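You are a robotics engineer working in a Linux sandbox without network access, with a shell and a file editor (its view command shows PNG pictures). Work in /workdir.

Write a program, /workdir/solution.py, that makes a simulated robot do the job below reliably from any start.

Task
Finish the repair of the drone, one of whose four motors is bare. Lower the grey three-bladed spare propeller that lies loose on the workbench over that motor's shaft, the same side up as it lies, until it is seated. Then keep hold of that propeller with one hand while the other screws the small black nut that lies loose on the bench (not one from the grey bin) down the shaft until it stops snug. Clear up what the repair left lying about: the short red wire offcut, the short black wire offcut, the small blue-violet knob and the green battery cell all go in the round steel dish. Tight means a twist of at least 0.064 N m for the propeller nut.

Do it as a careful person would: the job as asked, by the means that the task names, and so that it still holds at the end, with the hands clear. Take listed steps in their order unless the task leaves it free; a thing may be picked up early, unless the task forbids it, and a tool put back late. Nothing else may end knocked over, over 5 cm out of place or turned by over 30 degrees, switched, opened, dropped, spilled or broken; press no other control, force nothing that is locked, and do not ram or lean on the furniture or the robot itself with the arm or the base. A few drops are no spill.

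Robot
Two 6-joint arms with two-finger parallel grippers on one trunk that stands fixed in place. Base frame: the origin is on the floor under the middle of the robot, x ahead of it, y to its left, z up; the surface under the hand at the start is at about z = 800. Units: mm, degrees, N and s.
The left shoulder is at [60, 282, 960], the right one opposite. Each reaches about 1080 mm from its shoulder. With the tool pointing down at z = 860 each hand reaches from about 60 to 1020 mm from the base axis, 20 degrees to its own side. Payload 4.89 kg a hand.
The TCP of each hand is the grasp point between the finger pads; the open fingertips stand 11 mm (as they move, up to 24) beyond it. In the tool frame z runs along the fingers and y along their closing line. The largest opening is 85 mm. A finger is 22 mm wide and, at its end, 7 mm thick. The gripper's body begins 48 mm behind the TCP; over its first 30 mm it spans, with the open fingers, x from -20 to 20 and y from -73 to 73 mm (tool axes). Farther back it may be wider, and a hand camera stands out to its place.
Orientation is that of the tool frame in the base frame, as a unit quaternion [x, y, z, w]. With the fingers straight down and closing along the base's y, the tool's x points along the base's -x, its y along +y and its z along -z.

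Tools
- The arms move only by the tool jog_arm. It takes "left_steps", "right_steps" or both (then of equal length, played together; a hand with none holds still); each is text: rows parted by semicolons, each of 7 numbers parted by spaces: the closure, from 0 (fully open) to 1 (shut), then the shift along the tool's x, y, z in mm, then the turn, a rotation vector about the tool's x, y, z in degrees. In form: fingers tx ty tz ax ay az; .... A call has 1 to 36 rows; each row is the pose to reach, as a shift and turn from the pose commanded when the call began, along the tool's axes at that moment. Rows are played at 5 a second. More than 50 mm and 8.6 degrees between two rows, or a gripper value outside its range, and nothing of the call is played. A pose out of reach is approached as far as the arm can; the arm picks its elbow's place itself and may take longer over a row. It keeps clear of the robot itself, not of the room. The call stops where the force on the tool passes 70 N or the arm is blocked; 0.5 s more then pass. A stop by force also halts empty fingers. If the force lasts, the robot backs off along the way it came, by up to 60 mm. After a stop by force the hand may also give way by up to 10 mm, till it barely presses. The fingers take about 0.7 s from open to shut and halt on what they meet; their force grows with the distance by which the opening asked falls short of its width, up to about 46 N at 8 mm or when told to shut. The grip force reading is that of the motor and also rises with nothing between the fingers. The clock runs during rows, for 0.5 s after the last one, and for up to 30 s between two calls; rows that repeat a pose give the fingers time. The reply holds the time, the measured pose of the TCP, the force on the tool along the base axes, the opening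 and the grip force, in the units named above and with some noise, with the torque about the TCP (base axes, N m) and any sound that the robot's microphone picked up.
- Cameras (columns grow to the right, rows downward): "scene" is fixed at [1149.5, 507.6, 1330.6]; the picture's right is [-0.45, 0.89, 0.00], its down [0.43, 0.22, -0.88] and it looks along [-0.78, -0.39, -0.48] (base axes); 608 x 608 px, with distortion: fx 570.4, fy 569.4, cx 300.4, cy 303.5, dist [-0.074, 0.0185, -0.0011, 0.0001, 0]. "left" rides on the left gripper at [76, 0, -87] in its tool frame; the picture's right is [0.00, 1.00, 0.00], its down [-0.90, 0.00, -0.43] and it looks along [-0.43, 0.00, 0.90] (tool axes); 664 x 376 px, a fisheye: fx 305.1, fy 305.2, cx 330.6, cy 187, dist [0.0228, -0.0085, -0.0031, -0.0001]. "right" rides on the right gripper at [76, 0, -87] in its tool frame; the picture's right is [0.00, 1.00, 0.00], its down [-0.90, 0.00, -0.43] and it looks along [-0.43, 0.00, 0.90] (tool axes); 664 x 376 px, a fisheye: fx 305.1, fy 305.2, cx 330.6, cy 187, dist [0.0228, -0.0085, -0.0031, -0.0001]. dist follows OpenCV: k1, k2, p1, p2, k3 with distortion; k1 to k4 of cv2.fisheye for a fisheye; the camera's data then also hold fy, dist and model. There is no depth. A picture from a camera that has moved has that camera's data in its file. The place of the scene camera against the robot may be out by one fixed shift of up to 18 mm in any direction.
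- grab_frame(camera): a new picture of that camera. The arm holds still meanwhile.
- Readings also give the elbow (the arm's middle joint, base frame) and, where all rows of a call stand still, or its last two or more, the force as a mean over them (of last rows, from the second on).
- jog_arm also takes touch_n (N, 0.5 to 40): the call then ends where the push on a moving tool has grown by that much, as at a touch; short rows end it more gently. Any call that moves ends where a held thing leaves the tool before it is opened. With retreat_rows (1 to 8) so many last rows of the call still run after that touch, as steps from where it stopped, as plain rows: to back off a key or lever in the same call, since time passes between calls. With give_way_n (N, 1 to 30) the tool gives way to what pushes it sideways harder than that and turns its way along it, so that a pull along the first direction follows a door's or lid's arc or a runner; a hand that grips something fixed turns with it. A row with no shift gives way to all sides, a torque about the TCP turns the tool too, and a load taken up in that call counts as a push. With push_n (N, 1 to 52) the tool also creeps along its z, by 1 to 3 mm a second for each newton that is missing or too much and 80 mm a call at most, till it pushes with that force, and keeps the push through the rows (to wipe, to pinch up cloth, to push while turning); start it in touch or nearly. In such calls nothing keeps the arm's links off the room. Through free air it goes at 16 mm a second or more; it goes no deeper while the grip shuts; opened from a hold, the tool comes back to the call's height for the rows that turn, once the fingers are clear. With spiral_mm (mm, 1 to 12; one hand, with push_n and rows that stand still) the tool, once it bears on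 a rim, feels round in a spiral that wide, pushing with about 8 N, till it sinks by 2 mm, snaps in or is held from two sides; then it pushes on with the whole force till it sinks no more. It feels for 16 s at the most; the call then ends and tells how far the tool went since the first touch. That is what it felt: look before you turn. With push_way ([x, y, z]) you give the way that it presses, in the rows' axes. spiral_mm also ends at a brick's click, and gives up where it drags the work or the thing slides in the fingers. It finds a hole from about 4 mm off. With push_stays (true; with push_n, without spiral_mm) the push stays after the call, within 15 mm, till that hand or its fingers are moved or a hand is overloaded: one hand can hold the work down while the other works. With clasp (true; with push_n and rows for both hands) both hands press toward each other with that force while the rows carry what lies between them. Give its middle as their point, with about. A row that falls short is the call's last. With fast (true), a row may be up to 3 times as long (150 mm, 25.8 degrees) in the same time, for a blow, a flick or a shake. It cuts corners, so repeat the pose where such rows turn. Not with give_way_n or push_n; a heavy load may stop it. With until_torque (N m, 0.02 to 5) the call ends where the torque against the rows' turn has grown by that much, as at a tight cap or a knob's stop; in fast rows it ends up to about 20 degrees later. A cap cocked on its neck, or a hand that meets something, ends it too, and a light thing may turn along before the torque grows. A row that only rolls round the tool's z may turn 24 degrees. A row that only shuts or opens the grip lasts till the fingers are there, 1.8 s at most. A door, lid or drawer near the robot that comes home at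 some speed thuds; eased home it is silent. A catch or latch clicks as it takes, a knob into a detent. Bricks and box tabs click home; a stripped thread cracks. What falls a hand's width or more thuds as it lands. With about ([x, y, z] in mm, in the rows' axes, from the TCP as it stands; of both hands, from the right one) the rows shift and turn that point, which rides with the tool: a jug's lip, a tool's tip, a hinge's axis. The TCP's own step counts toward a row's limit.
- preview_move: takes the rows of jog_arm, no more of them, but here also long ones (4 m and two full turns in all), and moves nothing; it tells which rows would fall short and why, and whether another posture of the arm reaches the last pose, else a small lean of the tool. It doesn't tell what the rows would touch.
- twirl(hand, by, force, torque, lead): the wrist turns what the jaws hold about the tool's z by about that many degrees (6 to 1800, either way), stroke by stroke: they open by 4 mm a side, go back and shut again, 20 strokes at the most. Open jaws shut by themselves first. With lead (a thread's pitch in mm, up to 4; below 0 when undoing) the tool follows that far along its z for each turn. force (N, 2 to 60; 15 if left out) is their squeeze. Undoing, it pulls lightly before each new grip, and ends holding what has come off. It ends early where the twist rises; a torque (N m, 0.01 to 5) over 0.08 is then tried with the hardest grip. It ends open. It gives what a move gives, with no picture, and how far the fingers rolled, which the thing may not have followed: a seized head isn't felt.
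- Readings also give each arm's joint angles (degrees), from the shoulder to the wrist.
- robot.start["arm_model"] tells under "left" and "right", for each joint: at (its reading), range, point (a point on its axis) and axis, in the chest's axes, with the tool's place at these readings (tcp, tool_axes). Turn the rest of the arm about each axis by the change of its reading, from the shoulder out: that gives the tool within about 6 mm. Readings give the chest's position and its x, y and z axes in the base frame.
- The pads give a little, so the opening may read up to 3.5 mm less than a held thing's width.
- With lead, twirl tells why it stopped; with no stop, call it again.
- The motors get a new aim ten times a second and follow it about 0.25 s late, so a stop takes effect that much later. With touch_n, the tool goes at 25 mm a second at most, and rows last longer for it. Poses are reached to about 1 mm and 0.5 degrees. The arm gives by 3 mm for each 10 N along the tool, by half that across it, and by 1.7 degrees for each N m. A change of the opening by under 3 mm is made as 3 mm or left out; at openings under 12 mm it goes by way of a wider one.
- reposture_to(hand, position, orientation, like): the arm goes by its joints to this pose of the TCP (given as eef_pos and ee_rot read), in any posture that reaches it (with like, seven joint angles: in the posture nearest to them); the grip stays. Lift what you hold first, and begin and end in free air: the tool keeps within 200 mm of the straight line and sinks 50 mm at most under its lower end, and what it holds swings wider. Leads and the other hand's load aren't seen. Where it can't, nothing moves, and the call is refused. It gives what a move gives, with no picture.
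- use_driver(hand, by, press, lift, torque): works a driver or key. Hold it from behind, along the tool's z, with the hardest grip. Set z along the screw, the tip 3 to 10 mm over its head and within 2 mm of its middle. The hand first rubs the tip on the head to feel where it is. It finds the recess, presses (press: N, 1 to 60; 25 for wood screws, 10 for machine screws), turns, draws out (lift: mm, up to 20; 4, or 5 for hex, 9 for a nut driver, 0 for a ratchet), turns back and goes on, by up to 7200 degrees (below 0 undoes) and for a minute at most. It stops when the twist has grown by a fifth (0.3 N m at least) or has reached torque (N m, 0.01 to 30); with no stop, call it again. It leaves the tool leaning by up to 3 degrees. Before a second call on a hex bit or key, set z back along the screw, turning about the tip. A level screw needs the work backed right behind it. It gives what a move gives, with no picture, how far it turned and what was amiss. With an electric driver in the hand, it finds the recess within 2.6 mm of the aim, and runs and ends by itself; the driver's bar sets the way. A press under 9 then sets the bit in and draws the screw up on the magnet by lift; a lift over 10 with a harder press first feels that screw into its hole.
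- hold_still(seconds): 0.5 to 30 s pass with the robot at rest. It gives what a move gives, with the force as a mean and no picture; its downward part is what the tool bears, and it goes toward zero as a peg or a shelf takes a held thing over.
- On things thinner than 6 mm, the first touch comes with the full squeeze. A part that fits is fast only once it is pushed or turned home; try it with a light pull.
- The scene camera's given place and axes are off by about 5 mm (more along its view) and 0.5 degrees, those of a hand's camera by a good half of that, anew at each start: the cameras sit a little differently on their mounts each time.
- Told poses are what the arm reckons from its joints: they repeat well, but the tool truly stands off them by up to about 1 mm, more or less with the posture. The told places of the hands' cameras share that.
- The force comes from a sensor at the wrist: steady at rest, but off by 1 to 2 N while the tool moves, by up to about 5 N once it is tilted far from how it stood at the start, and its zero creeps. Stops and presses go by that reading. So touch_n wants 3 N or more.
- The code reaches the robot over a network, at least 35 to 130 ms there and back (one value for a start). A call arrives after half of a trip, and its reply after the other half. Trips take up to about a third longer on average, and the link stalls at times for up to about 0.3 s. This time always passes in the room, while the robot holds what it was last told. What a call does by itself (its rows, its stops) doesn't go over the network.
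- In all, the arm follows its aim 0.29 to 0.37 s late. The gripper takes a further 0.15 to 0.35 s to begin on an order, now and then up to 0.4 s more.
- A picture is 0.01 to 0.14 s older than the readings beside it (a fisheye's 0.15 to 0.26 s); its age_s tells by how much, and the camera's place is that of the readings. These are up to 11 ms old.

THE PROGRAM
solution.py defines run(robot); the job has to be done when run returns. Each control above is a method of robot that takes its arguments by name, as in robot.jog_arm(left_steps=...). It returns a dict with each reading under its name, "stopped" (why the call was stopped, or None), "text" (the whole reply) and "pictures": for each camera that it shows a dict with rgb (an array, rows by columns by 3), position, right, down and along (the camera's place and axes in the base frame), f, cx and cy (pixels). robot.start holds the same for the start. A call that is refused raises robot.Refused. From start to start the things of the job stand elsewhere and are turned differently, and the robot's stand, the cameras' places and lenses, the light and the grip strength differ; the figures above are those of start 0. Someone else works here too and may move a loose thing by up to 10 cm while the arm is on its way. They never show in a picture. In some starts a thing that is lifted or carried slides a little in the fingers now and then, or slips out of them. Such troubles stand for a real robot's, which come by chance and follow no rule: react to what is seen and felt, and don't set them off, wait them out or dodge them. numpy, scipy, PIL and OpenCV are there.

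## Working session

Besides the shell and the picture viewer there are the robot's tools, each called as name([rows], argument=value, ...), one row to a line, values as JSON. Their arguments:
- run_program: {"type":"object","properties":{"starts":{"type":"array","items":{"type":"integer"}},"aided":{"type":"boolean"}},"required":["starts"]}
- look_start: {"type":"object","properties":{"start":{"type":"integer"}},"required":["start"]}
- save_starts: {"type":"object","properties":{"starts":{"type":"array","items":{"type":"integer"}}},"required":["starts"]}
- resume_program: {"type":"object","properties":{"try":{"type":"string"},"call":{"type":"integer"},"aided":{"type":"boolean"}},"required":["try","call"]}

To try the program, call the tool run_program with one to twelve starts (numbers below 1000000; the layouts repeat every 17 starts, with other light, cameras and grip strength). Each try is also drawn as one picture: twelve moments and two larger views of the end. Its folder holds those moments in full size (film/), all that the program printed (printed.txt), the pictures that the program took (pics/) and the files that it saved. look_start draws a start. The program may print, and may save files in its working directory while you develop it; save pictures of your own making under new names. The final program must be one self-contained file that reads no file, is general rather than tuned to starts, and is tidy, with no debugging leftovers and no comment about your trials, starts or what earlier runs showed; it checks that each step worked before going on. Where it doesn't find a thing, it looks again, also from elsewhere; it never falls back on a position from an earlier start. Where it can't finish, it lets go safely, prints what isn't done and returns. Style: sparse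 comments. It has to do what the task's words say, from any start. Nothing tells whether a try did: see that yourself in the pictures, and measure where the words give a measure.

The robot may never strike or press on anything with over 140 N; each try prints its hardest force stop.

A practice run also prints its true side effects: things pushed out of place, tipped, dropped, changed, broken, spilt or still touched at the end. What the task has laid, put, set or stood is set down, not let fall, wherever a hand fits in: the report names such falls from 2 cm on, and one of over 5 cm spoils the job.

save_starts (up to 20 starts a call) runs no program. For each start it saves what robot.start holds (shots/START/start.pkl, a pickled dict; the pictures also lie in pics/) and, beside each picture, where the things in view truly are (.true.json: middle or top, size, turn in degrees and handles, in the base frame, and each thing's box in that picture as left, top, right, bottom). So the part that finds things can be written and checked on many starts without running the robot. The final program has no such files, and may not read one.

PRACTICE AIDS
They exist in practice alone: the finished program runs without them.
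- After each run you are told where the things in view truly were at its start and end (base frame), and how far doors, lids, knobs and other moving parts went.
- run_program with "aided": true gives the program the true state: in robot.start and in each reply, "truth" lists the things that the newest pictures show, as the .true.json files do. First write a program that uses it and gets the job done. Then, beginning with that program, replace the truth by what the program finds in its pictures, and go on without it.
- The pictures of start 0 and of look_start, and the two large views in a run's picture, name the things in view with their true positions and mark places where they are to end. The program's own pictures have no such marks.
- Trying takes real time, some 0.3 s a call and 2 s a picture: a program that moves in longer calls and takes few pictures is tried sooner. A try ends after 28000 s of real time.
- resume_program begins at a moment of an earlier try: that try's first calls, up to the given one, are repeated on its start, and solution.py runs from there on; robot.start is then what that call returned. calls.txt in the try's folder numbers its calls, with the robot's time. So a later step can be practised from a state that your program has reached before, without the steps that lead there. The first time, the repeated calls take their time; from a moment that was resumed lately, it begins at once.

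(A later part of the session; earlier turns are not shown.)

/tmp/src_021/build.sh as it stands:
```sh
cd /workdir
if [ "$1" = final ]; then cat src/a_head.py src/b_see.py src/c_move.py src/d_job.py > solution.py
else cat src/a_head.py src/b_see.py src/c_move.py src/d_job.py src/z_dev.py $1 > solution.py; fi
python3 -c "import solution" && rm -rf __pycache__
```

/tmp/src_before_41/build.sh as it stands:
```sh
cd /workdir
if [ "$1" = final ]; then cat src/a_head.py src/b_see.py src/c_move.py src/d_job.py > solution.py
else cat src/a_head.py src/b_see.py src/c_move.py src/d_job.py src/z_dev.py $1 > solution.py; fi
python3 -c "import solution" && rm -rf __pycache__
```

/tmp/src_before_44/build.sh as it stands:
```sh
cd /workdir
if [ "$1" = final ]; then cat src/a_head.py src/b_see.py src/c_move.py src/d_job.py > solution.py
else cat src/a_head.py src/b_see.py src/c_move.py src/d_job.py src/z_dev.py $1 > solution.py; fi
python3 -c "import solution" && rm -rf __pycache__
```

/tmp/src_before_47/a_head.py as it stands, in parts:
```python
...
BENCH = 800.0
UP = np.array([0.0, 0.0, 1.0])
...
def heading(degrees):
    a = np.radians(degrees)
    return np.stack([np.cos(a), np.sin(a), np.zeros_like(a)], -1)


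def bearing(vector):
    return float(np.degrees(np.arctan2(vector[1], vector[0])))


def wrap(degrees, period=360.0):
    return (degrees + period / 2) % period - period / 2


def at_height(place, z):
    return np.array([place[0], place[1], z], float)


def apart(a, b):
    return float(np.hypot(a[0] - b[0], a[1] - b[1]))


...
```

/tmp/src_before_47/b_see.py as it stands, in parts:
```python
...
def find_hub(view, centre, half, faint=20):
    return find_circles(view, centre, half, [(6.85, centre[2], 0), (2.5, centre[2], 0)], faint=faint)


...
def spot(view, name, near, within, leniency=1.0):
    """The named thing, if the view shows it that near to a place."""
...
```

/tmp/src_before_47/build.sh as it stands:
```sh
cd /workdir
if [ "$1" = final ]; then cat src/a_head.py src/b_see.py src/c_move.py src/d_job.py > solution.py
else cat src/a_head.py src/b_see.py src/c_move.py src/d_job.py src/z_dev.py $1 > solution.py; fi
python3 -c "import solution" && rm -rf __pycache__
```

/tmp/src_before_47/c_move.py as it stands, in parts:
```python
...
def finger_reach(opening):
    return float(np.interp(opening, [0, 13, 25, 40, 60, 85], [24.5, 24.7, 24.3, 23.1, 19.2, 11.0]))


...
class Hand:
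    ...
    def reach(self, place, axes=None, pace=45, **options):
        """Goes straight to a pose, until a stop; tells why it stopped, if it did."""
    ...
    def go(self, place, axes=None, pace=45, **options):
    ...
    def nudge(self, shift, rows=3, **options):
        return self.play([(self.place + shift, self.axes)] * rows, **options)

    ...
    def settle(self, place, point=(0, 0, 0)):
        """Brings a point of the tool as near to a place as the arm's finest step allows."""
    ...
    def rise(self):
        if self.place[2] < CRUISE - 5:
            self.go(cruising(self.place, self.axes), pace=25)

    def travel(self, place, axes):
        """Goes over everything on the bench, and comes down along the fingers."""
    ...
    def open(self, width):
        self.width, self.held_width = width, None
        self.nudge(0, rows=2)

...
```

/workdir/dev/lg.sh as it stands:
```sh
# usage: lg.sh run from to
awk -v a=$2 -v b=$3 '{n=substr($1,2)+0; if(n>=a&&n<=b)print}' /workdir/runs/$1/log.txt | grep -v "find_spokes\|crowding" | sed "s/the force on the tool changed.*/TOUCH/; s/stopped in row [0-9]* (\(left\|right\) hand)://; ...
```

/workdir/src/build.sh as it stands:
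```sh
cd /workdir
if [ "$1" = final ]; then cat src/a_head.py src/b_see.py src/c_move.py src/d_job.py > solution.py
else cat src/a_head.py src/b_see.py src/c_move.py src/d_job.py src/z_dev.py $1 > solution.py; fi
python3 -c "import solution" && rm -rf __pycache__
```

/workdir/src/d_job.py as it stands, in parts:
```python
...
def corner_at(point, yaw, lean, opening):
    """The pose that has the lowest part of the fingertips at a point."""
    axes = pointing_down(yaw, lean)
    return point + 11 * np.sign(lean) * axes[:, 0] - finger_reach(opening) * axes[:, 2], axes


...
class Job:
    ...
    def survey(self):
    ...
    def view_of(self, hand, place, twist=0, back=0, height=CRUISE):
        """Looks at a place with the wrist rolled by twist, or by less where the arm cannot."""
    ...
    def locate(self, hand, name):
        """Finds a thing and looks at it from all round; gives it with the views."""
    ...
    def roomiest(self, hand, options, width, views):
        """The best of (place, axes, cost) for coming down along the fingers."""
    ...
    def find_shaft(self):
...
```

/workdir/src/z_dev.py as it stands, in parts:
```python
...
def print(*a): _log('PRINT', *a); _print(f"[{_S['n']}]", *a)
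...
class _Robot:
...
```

run_program(starts=[402,404,405,407,408,410])

```text
start 402: the program ran to its end; ended at 1284 s after 613 calls; force stops 0; side effects: none; picture: runs/047_start402/film.png
truly, at the start (base frame, mm): drone motor middle [752.0, 27.0, 859.0], turned to 0.0 degrees (shut 0.0, open 360.0); clockwise spare propeller middle [366.0, 348.0, 805.0], turned 151.0 degrees; lithium cell middle [427.0, -88.0, 809.0], turned -58.0 degrees; steel parts dish middle [498.0, -249.0, 815.0], turned -178.0 degrees; control knob middle [609.0, -26.0, 810.0], turned -72.0 degrees; wire offcut middle [570.0, 58.0, 802.0], turned -172.0 degrees; wire offcut middle [654.0, -70.0, 802.0], turned -86.0 degrees; propeller nut middle [701.0, -160.0, 879.0], turned 180.0 degrees; anticlockwise propeller middle [692.0, -147.0, 873.0], turned 180.0 degrees; pitch stick middle [688.0, 314.0, 861.0], turned to 0.0 degrees (shut -28.0, open 28.0); deep kit box catch middle [635.0, -304.0, 854.0], turned to 90.0 degrees (shut 0.0, open 90.0); drone motor middle [701.0, -160.0, 859.0], turned to -0.0 degrees (shut 0.0, open 360.0); glass fuse middle [596.0, 250.0, 802.0], turned -90.0 degrees; joystick module middle [662.0, -344.0, 851.0], turned 67.0 degrees; deep kit box catch middle [601.0, -385.0, 854.0], turned to 90.0 degrees (shut 0.0, open 90.0); radio power switch middle [684.0, 364.0, 846.0], slid to -0.0 (shut 0.0, open 8.0)
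truly, at the end (base frame, mm): drone motor middle [752.0, 27.0, 859.0], turned to -0.3 degrees (shut 0.0, open 360.0); clockwise spare propeller middle [685.0, -26.0, 805.0], turned -78.0 degrees; lithium cell middle [427.0, -88.0, 809.0], turned -58.0 degrees; steel parts dish middle [498.0, -249.0, 815.0], turned -178.0 degrees; control knob middle [576.0, -33.0, 810.0], turned -84.0 degrees; wire offcut middle [570.0, 58.0, 802.0], turned -172.0 degrees; wire offcut middle [654.0, -70.0, 802.0], turned -86.0 degrees; propeller nut middle [701.0, -160.0, 879.0], turned 180.0 degrees; anticlockwise propeller middle [692.0, -147.0, 873.0], turned 180.0 degrees; propeller nut middle [570.0, 0.0, 803.0], turned 180.0 degrees; drone motor middle [701.0, -160.0, 859.0], turned to 0.0 degrees (shut 0.0, open 360.0); drone battery plug middle [811.0, -167.0, 897.0], turned 166.0 degrees; drone power socket middle [811.0, -167.0, 885.0], turned 166.0 degrees; black battery lead middle [823.0, -168.0, 915.0]; black power lead middle [816.0, -150.0, 858.0]; red battery lead middle [826.0, -175.0, 913.0]
truly, parts that move: drone motor turns from 0 (shut) to 360 (open) degrees: 0 at the start, -0.3 to 0 on the way, -0.3 at the end; pitch stick turns from -28 (shut) to 28 (open) degrees: 0 at the start, 0 to 0 on the way, 0 at the end; deep kit box catch turns from 0 (shut) to 90 (open) degrees: 90 at the start, 90 to 90 on the way, 90 at the end; drone motor turns from 0 (shut) to 360 (open) degrees: -0 at the start, -0 to -0 on the way, 0 at the end; deep kit box catch turns from 0 (shut) to 90 (open) degrees: 90 at the start, 90 to 90 on the way, 90 at the end; radio power switch slides from 0 (shut) to 8 (open) mm: -0 at the start, -0 to -0 on the way, -0 at the end; drone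 motor turns from 0 (shut) to 360 (open) degrees: 0 at the start, -0.3 to 0 on the way, -0.3 at the end; deep kit box catch turns from 0 (shut) to 90 (open) degrees: 90 at the start, 90 to 90 on the way, 90 at the end
[71] fit the propeller: it slipped out of the fingers
[145] fit the propeller: it does not come free
[221] fit the propeller: it does not come free
[297] fit the propeller: it does not come free
[374] fit the propeller: it does not come free
[451] fit the propeller: it does not come free
[532] fit the propeller: it does not come free
[612] fit the propeller: it does not come free
[613] NOT DONE: fit the propeller

start 404: the program ran to its end; ended at 1403 s after 651 calls; force stops 0; side effects: none; picture: runs/047_start404/film.png
truly, at the start (base frame, mm): drone motor middle [802.0, 27.0, 859.0], turned to 0.0 degrees (shut 0.0, open 360.0); clockwise spare propeller middle [514.0, 403.0, 805.0], turned -54.0 degrees; lithium cell middle [432.0, -88.0, 809.0], turned -129.0 degrees; steel parts dish middle [471.0, -312.0, 815.0], turned 11.0 degrees; control knob middle [572.0, -90.0, 810.0], turned 21.0 degrees; wire offcut middle [451.0, 18.0, 802.0], turned -137.0 degrees; wire offcut middle [647.0, -116.0, 802.0], turned -38.0 degrees; deep kit box catch middle [685.0, -304.0, 854.0], turned to 90.0 degrees (shut 0.0, open 90.0); deep kit box catch middle [651.0, -385.0, 854.0], turned to 90.0 degrees (shut 0.0, open 90.0); servo plug middle [666.0, -388.0, 857.0], turned 167.0 degrees; pitch stick middle [738.0, 314.0, 861.0], turned to 0.0 degrees (shut -28.0, open 28.0); glass fuse middle [646.0, 250.0, 802.0], turned -90.0 degrees; masking tape middle [540.0, 170.0, 812.0], turned 180.0 degrees; joystick module middle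 [712.0, -344.0, 851.0], turned 67.0 degrees; radio power switch middle [734.0, 364.0, 846.0], slid to -0.0 (shut 0.0, open 8.0); throttle stick middle [726.0, 406.0, 858.0], turned to -28.0 degrees (shut -28.0, open 28.0)
truly, at the end (base frame, mm): drone motor middle [802.0, 27.0, 859.0], turned to 0.0 degrees (shut 0.0, open 360.0); clockwise spare propeller middle [732.0, 46.0, 805.0], turned 66.0 degrees; lithium cell middle [432.0, -88.0, 809.0], turned -129.0 degrees; steel parts dish middle [471.0, -312.0, 815.0], turned 11.0 degrees; control knob middle [572.0, -90.0, 810.0], turned 21.0 degrees; wire offcut middle [451.0, 18.0, 802.0], turned -137.0 degrees; wire offcut middle [647.0, -116.0, 802.0], turned -38.0 degrees; test probe middle [756.0, 115.0, 805.0], turned 176.0 degrees; propeller nut middle [598.0, 3.0, 803.0], turned 180.0 degrees; test probe middle [766.0, 171.0, 805.0], turned 174.0 degrees; propeller nut middle [751.0, -160.0, 879.0], turned 180.0 degrees; anticlockwise propeller middle [742.0, -147.0, 873.0], turned 180.0 degrees; drone motor middle [751.0, -160.0, 859.0], turned to -0.0 degrees (shut 0.0, open 360.0); masking tape middle [540.0, 170.0, 812.0], turned 180.0 degrees; glass fuse middle [646.0, 250.0, 802.0], turned -90.0 degrees; quadcopter drone middle [900.0, -98.0, 858.0], turned 166.0 degrees
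truly, parts that move: drone motor turns from 0 (shut) to 360 (open) degrees: 0 at the start, 0 to 0 on the way, 0 at the end; deep kit box catch turns from 0 (shut) to 90 (open) degrees: 90 at the start, 90 to 90 on the way, 90 at the end; deep kit box catch turns from 0 (shut) to 90 (open) degrees: 90 at the start, 90 to 90 on the way, 90 at the end; pitch stick turns from -28 (shut) to 28 (open) degrees: 0 at the start, 0 to 0 on the way, 0 at the end; radio power switch slides from 0 (shut) to 8 (open) mm: -0 at the start, -0 to -0 on the way, -0 at the end; throttle stick turns from -28 (shut) to 28 (open) degrees: -28 at the start, -28 to -28 on the way, -28 at the end; arming switch turns from 0 (shut) to 40 (open) degrees: -0 at the start, -0 to -0 on the way, -0 at the end; deep kit box catch turns from 0 (shut) to 90 (open) degrees: 90 at the start, 90 to 90 on the way, 90 at the end
[69] fit the propeller: it slipped out of the fingers
[147] fit the propeller: it does not come free
[225] fit the propeller: it does not come free
[305] fit the propeller: it does not come free
[384] fit the propeller: it does not come free
[464] fit the propeller: it does not come free
[544] fit the propeller: it does not come free
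[650] fit the propeller: it slipped out of the fingers
[651] NOT DONE: fit the propeller

start 405: the program ran to its end; ended at 1012 s after 498 calls; force stops 0; side effects: none; picture: runs/047_start405/film.png
truly, at the start (base frame, mm): drone motor middle [702.0, -23.0, 859.0], turned to 0.0 degrees (shut 0.0, open 360.0); clockwise spare propeller middle [452.0, 335.0, 805.0], turned -114.0 degrees; lithium cell middle [298.0, -173.0, 809.0], turned 155.0 degrees; steel parts dish middle [403.0, -358.0, 815.0], turned 127.0 degrees; control knob middle [508.0, -137.0, 810.0], turned 173.0 degrees; wire offcut middle [484.0, -47.0, 802.0], turned 75.0 degrees; wire offcut middle [562.0, -238.0, 802.0], turned 19.0 degrees; servo horn middle [637.0, -491.0, 866.0], turned to -0.0 degrees (shut -90.0, open 90.0); servo lead middle [613.0, -486.0, 863.0]; servo middle [643.0, -489.0, 851.0], turned 173.0 degrees; harness wire middle [685.0, -540.0, 851.0]; servo plug middle [566.0, -438.0, 857.0], turned 167.0 degrees; harness wire middle [691.0, -538.0, 850.0]; harness plug middle [675.0, -509.0, 842.0], turned 147.0 degrees; harness wire middle [637.0, -473.0, 840.0]; relay middle [655.0, -428.0, 846.0], turned 170.0 degrees
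truly, at the end (base frame, mm): drone motor middle [701.0, -24.0, 859.0], turned to -10.9 degrees (shut 0.0, open 360.0); clockwise spare propeller middle [717.0, -26.0, 873.0], turned 61.0 degrees; lithium cell middle [298.0, -173.0, 809.0], turned 155.0 degrees; steel parts dish middle [403.0, -358.0, 815.0], turned 127.0 degrees; control knob middle [508.0, -137.0, 810.0], turned 173.0 degrees; wire offcut middle [484.0, -47.0, 802.0], turned 75.0 degrees; wire offcut middle [562.0, -238.0, 802.0], turned 19.0 degrees; test probe middle [655.0, 66.0, 805.0], turned 176.0 degrees; quadcopter drone middle [799.0, -149.0, 858.0], turned 166.0 degrees; propeller nut middle [651.0, -212.0, 879.0], turned -180.0 degrees; drone battery plug middle [761.0, -218.0, 897.0], turned 166.0 degrees; test probe middle [666.0, 121.0, 805.0], turned 174.0 degrees; anticlockwise propeller middle [642.0, -199.0, 873.0], turned -180.0 degrees; black battery lead middle [773.0, -219.0, 915.0]; black power lead middle [766.0, -201.0, 858.0]; drone power socket middle [761.0, -218.0, 885.0], turned 166.0 degrees
truly, parts that move: drone motor turns from 0 (shut) to 360 (open) degrees: 0 at the start, -10.9 to 0 on the way, -10.9 at the end; servo horn turns from -90 (shut) to 90 (open) degrees: -0 at the start, -0 to -0 on the way, -0 at the end; deep kit box catch turns from 0 (shut) to 90 (open) degrees: 90 at the start, 90 to 90 on the way, 90 at the end; pitch stick turns from -28 (shut) to 28 (open) degrees: 0 at the start, 0 to 0 on the way, 0 at the end; deep kit box catch turns from 0 (shut) to 90 (open) degrees: 90 at the start, 90 to 90 on the way, 90 at the end; thumb stick turns from -25 (shut) to 25 (open) degrees: -0 at the start, -0 to -0 on the way, -0 at the end; throttle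 stick turns from -28 (shut) to 28 (open) degrees: -28 at the start, -28 to -28 on the way, -28 at the end; radio power switch slides from 0 (shut) to 8 (open) mm: -0 at the start, -0 to -0 on the way, -0 at the end
[69] fit the propeller: it slipped out of the fingers
[146] fit the propeller: it does not come free
[225] fit the propeller: it does not come free
[305] fit the propeller: it does not come free
[410] fit the propeller: it slipped out of the fingers

start 407: the program ran to its end; ended at 1279 s after 625 calls; force stops 0; side effects: none; picture: runs/047_start407/film.png
truly, at the start (base frame, mm): drone motor middle [752.0, 77.0, 859.0], turned to 0.0 degrees (shut 0.0, open 360.0); clockwise spare propeller middle [467.0, 434.0, 805.0], turned -83.0 degrees; lithium cell middle [410.0, -88.0, 809.0], turned -166.0 degrees; steel parts dish middle [444.0, -211.0, 815.0], turned 95.0 degrees; control knob middle [532.0, -61.0, 810.0], turned 159.0 degrees; wire offcut middle [470.0, 26.0, 802.0], turned 161.0 degrees; wire offcut middle [580.0, 9.0, 802.0], turned 168.0 degrees; pitch stick middle [688.0, 364.0, 861.0], turned to 0.0 degrees (shut -28.0, open 28.0); throttle stick middle [676.0, 456.0, 858.0], turned to -28.0 degrees (shut -28.0, open 28.0); radio power switch middle [684.0, 414.0, 846.0], slid to -0.0 (shut 0.0, open 8.0); arming switch middle [720.0, 472.0, 858.0], turned to -0.0 degrees (shut 0.0, open 40.0); radio transmitter middle [690.0, 410.0, 821.0], turned -90.0 degrees; deep kit box catch middle [636.0, -254.0, 854.0], turned to 90.0 degrees (shut 0.0, open 90.0); propeller nut middle [701.0, -110.0, 879.0], turned -180.0 degrees; anticlockwise propeller middle [692.0, -97.0, 873.0], turned -180.0 degrees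; deep kit box catch middle [601.0, -334.0, 854.0], turned to 90.0 degrees (shut 0.0, open 90.0)
truly, at the end (base frame, mm): drone motor middle [750.0, 76.0, 859.0], turned to -3.6 degrees (shut 0.0, open 360.0); clockwise spare propeller middle [742.0, 90.0, 873.0], turned -173.0 degrees; lithium cell middle [410.0, -88.0, 809.0], turned -166.0 degrees; steel parts dish middle [444.0, -211.0, 815.0], turned 95.0 degrees; control knob middle [532.0, -61.0, 810.0], turned 159.0 degrees; wire offcut middle [470.0, 26.0, 802.0], turned 161.0 degrees; wire offcut middle [569.0, 3.0, 802.0], turned 156.0 degrees; test probe middle [706.0, 165.0, 805.0], turned 177.0 degrees; quadcopter drone middle [849.0, -48.0, 858.0], turned 166.0 degrees; propeller nut middle [700.0, -111.0, 879.0], turned -180.0 degrees; test probe middle [716.0, 221.0, 805.0], turned 174.0 degrees; drone battery plug middle [811.0, -117.0, 897.0], turned 166.0 degrees; anticlockwise propeller middle [692.0, -98.0, 873.0], turned -180.0 degrees; black battery lead middle [823.0, -118.0, 915.0]; black power lead middle [816.0, -100.0, 858.0]; drone power socket middle [811.0, -117.0, 885.0], turned 166.0 degrees
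truly, parts that move: drone motor turns from 0 (shut) to 360 (open) degrees: 0 at the start, -3.6 to 0 on the way, -3.6 at the end; pitch stick turns from -28 (shut) to 28 (open) degrees: 0 at the start, 0 to 0 on the way, 0 at the end; throttle stick turns from -28 (shut) to 28 (open) degrees: -28 at the start, -28 to -28 on the way, -28 at the end; radio power switch slides from 0 (shut) to 8 (open) mm: -0 at the start, -0 to -0 on the way, 0 at the end; arming switch turns from 0 (shut) to 40 (open) degrees: -0 at the start, -0 to -0 on the way, -0 at the end; deep kit box catch turns from 0 (shut) to 90 (open) degrees: 90 at the start, 90 to 90 on the way, 90 at the end; deep kit box catch turns from 0 (shut) to 90 (open) degrees: 90 at the start, 90 to 90 on the way, 90 at the end; voltage knob turns from 0 (shut) to 270 (open) degrees: 0 at the start, 0 to 0 on the way, 0 at the end
[68] fit the propeller: it slipped out of the fingers
[145] fit the propeller: it does not come free
[226] fit the propeller: it does not come free
[306] fit the propeller: it does not come free
[385] fit the propeller: it does not come free
[465] fit the propeller: it does not come free
[533] fit the propeller: it slipped out of the fingers

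start 408: the program ran to its end; ended at 1279 s after 595 calls; force stops 0; side effects: none; picture: runs/047_start408/film.png
truly, at the start (base frame, mm): drone motor middle [752.0, 77.0, 859.0], turned to 0.0 degrees (shut 0.0, open 360.0); clockwise spare propeller middle [481.0, 427.0, 805.0], turned -15.0 degrees; lithium cell middle [319.0, -85.0, 809.0], turned 17.0 degrees; steel parts dish middle [481.0, -291.0, 815.0], turned -122.0 degrees; control knob middle [386.0, -76.0, 810.0], turned -37.0 degrees; wire offcut middle [436.0, 1.0, 802.0], turned -35.0 degrees; wire offcut middle [503.0, -39.0, 802.0], turned -57.0 degrees; deep kit box catch middle [635.0, -254.0, 854.0], turned to 90.0 degrees (shut 0.0, open 90.0); joystick module middle [662.0, -294.0, 851.0], turned 67.0 degrees; thumb stick middle [675.0, -300.0, 851.0], turned to -0.0 degrees (shut -25.0, open 25.0); buzzer middle [706.0, -286.0, 846.0], turned 170.0 degrees; servo plug middle [616.0, -338.0, 857.0], turned 167.0 degrees; propeller nut middle [701.0, -110.0, 879.0], turned 180.0 degrees; sensor board middle [681.0, -239.0, 833.0], turned -113.0 degrees; relay middle [705.0, -328.0, 846.0], turned 170.0 degrees; deep kit box catch middle [601.0, -335.0, 854.0], turned to 90.0 degrees (shut 0.0, open 90.0)
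truly, at the end (base frame, mm): drone motor middle [752.0, 77.0, 859.0], turned to 0.1 degrees (shut 0.0, open 360.0); clockwise spare propeller middle [719.0, 24.0, 805.0], turned 42.0 degrees; lithium cell middle [319.0, -85.0, 809.0], turned 17.0 degrees; steel parts dish middle [481.0, -291.0, 815.0], turned -122.0 degrees; control knob middle [386.0, -76.0, 810.0], turned -37.0 degrees; wire offcut middle [436.0, 1.0, 802.0], turned -35.0 degrees; wire offcut middle [503.0, -39.0, 802.0], turned -57.0 degrees; propeller nut middle [701.0, -110.0, 879.0], turned 180.0 degrees; propeller nut middle [569.0, 50.0, 803.0], turned -180.0 degrees; anticlockwise propeller middle [692.0, -97.0, 873.0], turned 180.0 degrees; drone motor middle [701.0, -110.0, 859.0], turned to 0.0 degrees (shut 0.0, open 360.0); drone battery plug middle [811.0, -117.0, 897.0], turned 166.0 degrees; drone power socket middle [811.0, -117.0, 885.0], turned 166.0 degrees; black battery lead middle [823.0, -118.0, 915.0]; black power lead middle [816.0, -100.0, 858.0]; brown power lead middle [816.0, -105.0, 855.0]
truly, parts that move: drone motor turns from 0 (shut) to 360 (open) degrees: 0 at the start, 0 to 0.1 on the way, 0.1 at the end; deep kit box catch turns from 0 (shut) to 90 (open) degrees: 90 at the start, 90 to 90 on the way, 90 at the end; thumb stick turns from -25 (shut) to 25 (open) degrees: -0 at the start, -0 to -0 on the way, -0 at the end; deep kit box catch turns from 0 (shut) to 90 (open) degrees: 90 at the start, 90 to 90 on the way, 90 at the end; pitch stick turns from -28 (shut) to 28 (open) degrees: 0 at the start, 0 to 0 on the way, 0 at the end; supply power button slides from 0 (shut) to 3 (open) mm: -0 at the start, -0 to -0 on the way, -0 at the end; deep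 kit box catch turns from 0 (shut) to 90 (open) degrees: 90 at the start, 90 to 90 on the way, 90 at the end; radio power switch slides from 0 (shut) to 8 (open) mm: -0 at the start, -0 to -0 on the way, -0 at the end
[68] fit the propeller: it slipped out of the fingers
[138] fit the propeller: it slipped out of the fingers
[214] fit the propeller: it does not come free
[290] fit the propeller: it does not come free
[366] fit the propeller: it does not come free
[442] fit the propeller: it does not come free
[518] fit the propeller: it does not come free
[594] fit the propeller: it does not come free
[595] NOT DONE: fit the propeller

start 410: the program ran to its end; ended at 1064 s after 501 calls; force stops 0; side effects: none; picture: runs/047_start410/film.png
truly, at the start (base frame, mm): drone motor middle [752.0, 27.0, 859.0], turned to 0.0 degrees (shut 0.0, open 360.0); clockwise spare propeller middle [417.0, 424.0, 805.0], turned -28.0 degrees; lithium cell middle [451.0, -89.0, 809.0], turned -116.0 degrees; steel parts dish middle [479.0, -269.0, 815.0], turned -122.0 degrees; control knob middle [524.0, -134.0, 810.0], turned -32.0 degrees; wire offcut middle [536.0, 38.0, 802.0], turned 123.0 degrees; wire offcut middle [641.0, -132.0, 802.0], turned 155.0 degrees; deep kit box catch middle [635.0, -304.0, 854.0], turned to 90.0 degrees (shut 0.0, open 90.0); deep kit box catch middle [601.0, -385.0, 854.0], turned to 90.0 degrees (shut 0.0, open 90.0); servo plug middle [616.0, -388.0, 857.0], turned 167.0 degrees; propeller nut middle [701.0, -160.0, 879.0], turned 180.0 degrees; joystick module middle [662.0, -344.0, 851.0], turned 67.0 degrees; anticlockwise propeller middle [692.0, -147.0, 873.0], turned 180.0 degrees; thumb stick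 middle [675.0, -350.0, 851.0], turned to -0.0 degrees (shut -25.0, open 25.0); drone motor middle [701.0, -160.0, 859.0], turned to -0.0 degrees (shut 0.0, open 360.0); sensor board middle [681.0, -289.0, 833.0], turned -113.0 degrees
truly, at the end (base frame, mm): drone motor middle [752.0, 27.0, 859.0], turned to 0.0 degrees (shut 0.0, open 360.0); clockwise spare propeller middle [675.0, 30.0, 805.0], turned -172.0 degrees; lithium cell middle [451.0, -89.0, 809.0], turned -116.0 degrees; steel parts dish middle [479.0, -269.0, 815.0], turned -122.0 degrees; control knob middle [524.0, -134.0, 810.0], turned -32.0 degrees; wire offcut middle [536.0, 38.0, 802.0], turned 123.0 degrees; wire offcut middle [641.0, -132.0, 802.0], turned 155.0 degrees; propeller nut middle [701.0, -160.0, 879.0], turned 180.0 degrees; anticlockwise propeller middle [692.0, -147.0, 873.0], turned 180.0 degrees; propeller nut middle [570.0, 0.0, 803.0], turned 180.0 degrees; drone motor middle [701.0, -160.0, 859.0], turned to -0.0 degrees (shut 0.0, open 360.0); test probe middle [706.0, 115.0, 805.0], turned 177.0 degrees; quadcopter drone middle [850.0, -98.0, 858.0], turned 166.0 degrees; drone battery plug middle [811.0, -167.0, 897.0], turned 166.0 degrees; drone power socket middle [811.0, -167.0, 885.0], turned 166.0 degrees; black battery lead middle [823.0, -168.0, 915.0]
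truly, parts that move: drone motor turns from 0 (shut) to 360 (open) degrees: 0 at the start, 0 to 0 on the way, 0 at the end; deep kit box catch turns from 0 (shut) to 90 (open) degrees: 90 at the start, 90 to 90 on the way, 90 at the end; deep kit box catch turns from 0 (shut) to 90 (open) degrees: 90 at the start, 90 to 90 on the way, 90 at the end; thumb stick turns from -25 (shut) to 25 (open) degrees: -0 at the start, -0 to -0 on the way, -0 at the end; drone motor turns from 0 (shut) to 360 (open) degrees: -0 at the start, -0 to -0 on the way, -0 at the end; drone motor turns from 0 (shut) to 360 (open) degrees: 0 at the start, 0 to 0 on the way, 0 at the end; supply power button slides from 0 (shut) to 3 (open) mm: -0 at the start, -0 to -0 on the way, -0 at the end; pitch stick turns from -28 (shut) to 28 (open) degrees: 0 at the start, 0 to 0 on the way, 0 at the end
[69] fit the propeller: it slipped out of the fingers
[147] fit the propeller: it does not come free
[227] fit the propeller: it does not come free
[306] fit the propeller: it does not come free
[384] fit the propeller: it does not come free
[464] fit the propeller: it does not come free
[501] The propeller is on the shaft, but was not heard to snap home.
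```

```bash
cd /workdir; sh dev/lg.sh 047_start402 66 130; for r in runs/047_*; do echo "== $r"; grep -E "DROP|agreed \(propeller|bring_back|lies_free" $r/log.txt | sed 's/.*agreed (propeller) -> S(//; s/ 808.  \]//' | cut -c1-60 | tr '\n' ';' | sed 's/  */ /g' | cut -c1-1100; echo; done
```

```text
[66 122s]   l  [616.8, 40.2, 923.4] F [1.1, 0.3, 1.3] op 13.2
[67 124s]   l  [706.7, 16.6, 922.5] F [1.1, 0.4, 1.5] op 13.2
[68 124s] find_hub () -> S([706.27  16.73 901.91] a0 s0.74)
[68 124s] aim_hub () -> [-10.24   0.1   17.64]
[69 126s]   l  [728.2, 22.5, 920.8] F [0.6, 0.4, 1.4] op 13.2
[69 126s] DROP 5 [-21.86  -5.05 120.8 ]
[70 127s]   l  [728.2, 22.3, 922.2] F [0.6, 0.1, 1.3] op 29.7
[71 130s]   l  [728.2, 22.3, 922.1] F [0.8, 0.0, 1.3] op 0.0
[71 130s] PRINT fit the propeller: it slipped out of the fingers
[78 135s] find_rotor () -> S([752.05  21.9  873.  ] a70 s0.04)
[78 135s] find_rotor () -> S([829.91 -42.67 873.  ] a22 s0.20)
[79 135s]   preview  joint 3 at its end (1 is at the shoulder)
[80 135s]   preview  joint 3 at its end (1 is at the shoulder)
[81 135s]   preview  joint 3 at its end (1 is at the shoulder)
[82 135s]   preview  joint 3 at its end (1 is at the shoulder)
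[85 140s] find_rotor () -> S([701.7   -6.98 805.  ] a68 s0.47)
[85 140s] find_rotor () -> S([701.6   -7.76 805.  ] a68 s0.51)
[88 148s] find_rotor () -> S([702.98  -8.65 805.  ] a66 s0.55)
[92 157s] find_rotor () -> S([706.06  -7.27 805.  ] a68 s0.42)
[92 157s] find_hub () -> S([702.81  -7.84 808.  ] a0 s0.46)
[92 157s] find_hub () -> S([703.49  -8.12 808.  ] a0 s0.46)
[92 157s] find_hub () -> S([703.74  -8.19 808.  ] a0 s0.30)
[92 157s] agreed (propeller) -> S([703.34  -8.05 808.  ] a-53 s3.00)
[93 157s] roomiest () -> ([638.84 -16.07 832.5 ],yaw-90/lean0)
[95 167s]   l  [638.6, -16.4, 842.3] F [0.3, -0.1, 0.3] op 0.0
[96 170s]   l t4 [638.5, -16.2, 827.4] F [0.3, 0.1, 2.9] op 0.0
[97 174s]   l {'push_n': 5} [595.8, -48.7, 823.5] F [2.6, 1.0, 5.2] op 0.0
[97 174s] draw_out () -> None
[101 178s] find_rotor () -> S([702.05  -6.93 805.  ] a68 s0.64)
[101 178s] find_rotor () -> S([701.8   -7.65 805.  ] a68 s0.66)
[104 185s] find_rotor () -> S([703.06  -8.65 805.  ] a66 s0.56)
[108 194s] find_rotor () -> S([706.67  -5.83 805.  ] a68 s0.42)
[108 194s] find_hub () -> S([702.86  -7.89 808.  ] a0 s0.48)
[108 194s] find_hub () -> S([703.32  -8.53 808.  ] a0 s0.48)
[108 194s] find_hub () -> S([703.97  -8.02 808.  ] a0 s0.32)
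[108 194s] agreed (propeller) -> S([703.39  -8.15 808.  ] a-53 s3.00)
[109 194s] roomiest () -> ([638.88 -16.16 832.5 ],yaw-90/lean0)
[111 204s]   l  [639.3, -16.0, 842.6] F [0.1, 0.2, 0.9] op 0.0
[112 207s]   l t4 [639.0, -16.5, 827.9] F [0.2, 0.1, 2.2] op 0.0  TOUCH
[113 210s]   l {'push_n': 5} [596.6, -49.6, 823.4] F [2.5, 1.2, 4.7] op 0.0
[113 210s] draw_out () -> None
[117 214s] find_rotor () -> S([702.19  -7.13 805.  ] a68 s0.64)
[117 214s] find_rotor () -> S([701.94  -7.82 805.  ] a68 s0.65)
[120 221s] find_rotor () -> S([702.92  -8.71 805.  ] a66 s0.54)
[124 229s] find_rotor () -> S([706.12  -7.18 805.  ] a68 s0.43)
[124 229s] find_hub () -> S([703.32  -8.15 808.  ] a0 s0.49)
[124 229s] find_hub () -> S([703.2   -8.57 808.  ] a0 s0.45)
[124 229s] find_hub () -> S([703.39  -8.77 808.  ] a0 s0.34)
[124 229s] agreed (propeller) -> S([703.3  -8.5 808. ] a-53 s3.00)
[125 229s] roomiest () -> ([638.8  -16.51 832.5 ],yaw-90/lean0)
[127 239s]   l  [639.0, -16.5, 842.5] F [0.1, -0.1, 0.1] op 0.0
[128 242s]   l t4 [639.2, -16.3, 827.5] F [-0.2, 0.2, 2.4] op 0.0
[129 246s]   l {'push_n': 5} [595.9, -49.7, 823.4] F [2.2, 1.8, 5.0] op 0.0
[129 246s] draw_out () -> None
== runs/047_start402
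[363.72 332.41 a51 s3.00);[69 126s] DROP 5 [-21.86 -5.05 120.8 ];[703.34 -8.05 a-53 s3.00);[703.39 -8.15 a-53 s3.00);[703.3 -8.5 808. ] a-53 s3.00);[703.32 -8.98 a-53 s3.00);[702.58 -9.25 a-53 s3.00);[702.25 -9.4 a-53 s3.00);[701.7 -9.88 a-53 s3.00);[701.93 -10.53 a-54 s3.00);[701.3 -11.02 a-54 s3.00);[701.27 -11.08 a-54 s3.00);[701.14 -11.41 a-54 s3.00);[700.82 -11.75 a-54 s3.00);[700.56 -11.75 a-54 s3.00);[700.19 -12.02 a-54 s3.00);[700.04 -12.47 a-54 s3.00);[699.62 -12.83 a-54 s3.00);[699.17 -13.05 a-54 s3.00);[699.26 -13.12 a-54 s3.00);[698.66 -13.33 a-54 s3.00);[698.59 -13.67 a-54 s3.00);[698.41 -14.01 a-54 s3.00);[698.1 -14.11 a-55 s3.00);[698.3 -14.93 a-55 s3.00);[698.26 -14.9 a-56 s3.00);[697.86 -15.38 a-56 s3.00);[697.94 -15.7 a-56 s3.00);[697.89 -16.06 a-57 s3.00);[697.85 -16.37 a-58 s3.00);

== runs/047_start404
[523.21 417.36 a-34 s3.00);[67 133s] DROP 1 [-45.42 -9.32 122.5 ];[766.9 17.83 a-38 s2.00);[766.14 17.84 a-38 s2.00);[764.79 17.63 a-38 s2.00);[764.05 17.73 a-38 s2.00);[761.76 18.34 a-38 s2.00);[759.7 18.69 a-38 s2.00);[754.89 18.77 a-40 s3.00);[753.45 19.14 a-39 s3.00);[753.44 18.95 a-40 s3.00);[752.12 19.22 a-40 s3.00);[750.95 19.41 a-40 s3.00);[749.82 19.4 a-40 s3.00);[747.79 20.16 a-41 s2.00);[746.78 20.5 a-41 s2.00);[745.55 20.92 a-41 s2.00);[736.22 22.02 a-41 s3.00);[735.6 21.72 a-41 s3.00);[734.85 21.63 a-42 s3.00);[734.38 22.13 a-42 s3.00);[733.86 22.06 a-42 s3.00);[732.89 22.33 a-42 s3.00);[731.66 22.9 a-42 s3.00);[731.04 22.71 a-42 s3.00);[730.42 22.71 a-42 s3.00);[730.29 22.55 a-42 s3.00);[729.93 22.8 a-41 s3.00);[726.87 22.98 a-42 s3.00);[611 1321s] lies_free () -> False;[621 1341s] bring_back () -> None;[523.72 416.22 a-2 s3.00);[648 1398s] DROP 3 [-93.82 7.58 122.4 ];

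== runs/047_start405
[468.37 335.65 a26 s3.00);[67 126s] DROP 1 [-44.71 -9.01 123.4 ];[660.81 -32.68 a-41 s3.00);[659.29 -32.42 a-41 s3.00);[655.33 -32.05 a-41 s3.00);[653.13 -31.45 a-41 s3.00);[649.65 -31.45 a-41 s3.00);[649.14 -31.34 a-41 s3.00);[647.27 -30.82 a-42 s3.00);[641.59 -30.45 a-43 s3.00);[635.3 -29.9 808. ] a-42 s3.00);[634.12 -30.01 a-43 s3.00);[632.49 -29.21 a-42 s3.00);[631.87 -28.86 a-42 s3.00);[630.41 -28.37 a-42 s3.00);[628.45 -28.03 a-42 s3.00);[624.77 -26.71 a-42 s3.00);[373 782s] lies_free () -> False;[382 801s] bring_back () -> None;[468.66 335.62 a-4 s3.00);[408 854s] DROP 3 [-93.31 11.09 122.8 ];[603.02 -5.39 a-17 s3.00);[441 910s] lies_free () -> False;[451 930s] bring_back () -> None;[468.68 334.4 a22 s3.00);

== runs/047_start407
[481.08 442.15 a57 s3.00);[66 124s] DROP 1 [-43.94 -12.88 122.7 ];[708.29 64.21 a-30 s2.00);[707.33 63.65 a-29 s2.00);[706.98 64.08 a-31 s3.00);[706.45 63.64 a-31 s3.00);[704.52 63.45 a-29 s2.00);[703.66 63.67 a-30 s3.00);[703.1 63.48 a-31 s3.00);[702.25 63.43 a-30 s3.00);[702.06 63.19 a-30 s3.00);[701.25 63.23 a-30 s3.00);[699.93 63.09 a-30 s3.00);[699.24 63.04 a-31 s3.00);[698.26 62.81 a-31 s3.00);[685.1 61.69 a-32 s3.00);[684.14 61.3 a-30 s3.00);[683.5 61.05 a-32 s3.00);[683.38 61.07 a-32 s3.00);[683.3 61.12 a-32 s3.00);[682.74 60.99 a-33 s3.00);[680.32 61.06 a-33 s3.00);[678.54 60.68 a-33 s3.00);[496 1049s] lies_free () -> False;[506 1070s] bring_back () -> None;[481.82 441.31 a9 s3.00);[531 1120s] DROP 3 [-89.94 -4.58 122.7 ];[658.25 61.4 a-32 s3.00);[569 1178s] lies_free () -> False;[579 1199s] bring_back () -> None;[482.19 441.07 a11 s3.00);

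== runs/047_start408
[478.69 442.71 a5 s3.00);[66 128s] DROP 0 [-134.48 1.82 122.9 ];[618.4 78.7 808. ] a-18 s3.00);[99 184s] lies_free () -> False;[109 205s] bring_back () -> None;[479.32 442.1 a25 s3.00);[136 258s] DROP 5 [-22.2 -6.93 121.4 ];[704.19 36.53 a-45 s3.00);[703.84 36.09 a-46 s3.00);[703.72 36.03 a-46 s3.00);[703.71 35.69 a-46 s3.00);[703.43 35.43 a-47 s3.00);[703.77 35.12 a-47 s3.00);[703.28 34.89 a-48 s3.00);[703.66 35.09 a-48 s3.00);[703.36 34.39 a-48 s3.00);[703.39 34.91 a-49 s3.00);[703.67 34.5 a-49 s3.00);[703.54 34.46 a-50 s3.00);[703.19 34.09 a-50 s3.00);[703.75 33.76 a-50 s3.00);[699.16 34.78 a-50 s3.00);[699.39 34.53 a-51 s3.00);[702.59 32.51 a-51 s3.00);[698.87 32.84 a-52 s3.00);[703.66 32.19 a-54 s2.00);[698.85 32.47 a-54 s3.00);[699.43 32.73 a-54 s3.00);[700. 32.47 a-55 s3.00);[704.07 30.89 a-57 s3.00);[699.31 31.03 a-55 s3.00);

== runs/047_start410
[418.34 439.12 a-8 s3.00);[67 129s] DROP 1 [-44.86 -10.48 123.2 ];[710.08 17.36 a-34 s2.00);[709.33 17.52 a-35 s3.00);[702.26 17.38 a-35 s3.00);[702.26 17.31 a-35 s3.00);[701.58 17.42 a-36 s3.00);[700.88 17.36 a-36 s3.00);[700.22 17.3 a-34 s3.00);[699.79 17.29 a-34 s3.00);[698.8 16.99 a-34 s3.00);[698.02 16.86 a-35 s3.00);[695.38 16.96 a-35 s3.00);[691.95 16.35 a-35 s3.00);[691.45 16.55 a-35 s3.00);[690.41 16.17 a-36 s3.00);[686.4 16.71 a-35 s3.00);[685.33 16.18 a-35 s3.00);[686.44 16.69 a-33 s3.00);[685.48 16.71 a-33 s3.00);[684.78 16.59 a-34 s3.00);[683.73 16.31 a-33 s3.00);
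```

```bash
cd /workdir && cat > dev/e27.py <<'EOF'
def run(robot):
    j = Job(_Robot(robot)); j.survey(); h = j.left; j.find_shaft()
    k0 = int(abs(robot.start['left_eef_pos'][0]) * 10) % 3
    p, views = j.locate(h, 'propeller'); home = p.place
    # r, lean, shut, tips
    trials = [(16, 45, 0, 0.7), (24, 45, 9, 0.7), (34, 30, 12, 0.7), (45, 0, 13, 0.7), (60, 0, 12, 0.7), (60, 30, 11, 0.7), (72, 0, 9, 0.7), (45, 45, 12, 0.7)]
    trials = trials[k0 * 3:] + trials[:k0 * 3]
    for r, lean, shut, tips in trials:
        try:
            opts = []
            for t in (0, 120, 240):
                b = p.angle + t
                pl, ax = corner_at(at_height(p.place, BENCH + tips) + r * heading(b), b, lean, 15)
                opts.append((pl, ax, 30 * apart(p.place + 30 * heading(b), home)))
                if lean == 0:
                    pl, ax = corner_at(at_height(p.place, BENCH + tips) + r * heading(b), b + 180, lean, 15)
                    opts.append((pl, ax, 30 * apart(p.place + 30 * heading(b), home)))
            place, axes = j.roomiest(h, opts, 30, views)
            tip = place + finger_reach(15) * axes[:, 2]
            out = heading(bearing(tip - p.place))
            h.width = 28
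            h.travel(place - 20 * axes[:, 2], axes)
            h.go(place + 3.5 * UP, axes, pace=4, touch_n=8); h.settle(place + 3.5 * UP)
            h.go(at_height(h.place, place[2]), pace=1.5, touch_n=6)
            z0 = h.place[2] - place[2]
            h.width = shut; h.nudge(0); o1 = h.opening
            st = h.reach(h.place + 30 * out + UP, pace=4); o2 = h.opening
            h.open(26)
            v = j.view_of(h, p.place + 15 * out)
            q = spot(v, 'propeller', p.place + 15 * out, 28)
            if not q:
                q = spot(v, 'propeller', p.place, 100)
            q = q._replace(place=find_hub(v, at_height(q.place, BENCH + 8), 5).place); views = [v]
            print('R', r, lean, shut, 'z', round(z0, 1), 'op', o1, o2, 'moved', round((q.place - p.place) @ out, 1), 'turn', round(wrap(q.angle - p.angle, 120)), 'stop' if st else '')
            p = q
        except Trouble as e:
            print('R', r, lean, shut, e); h.rise()
EOF
sh src/build.sh dev/e27.py
```

```text
(no output)
```

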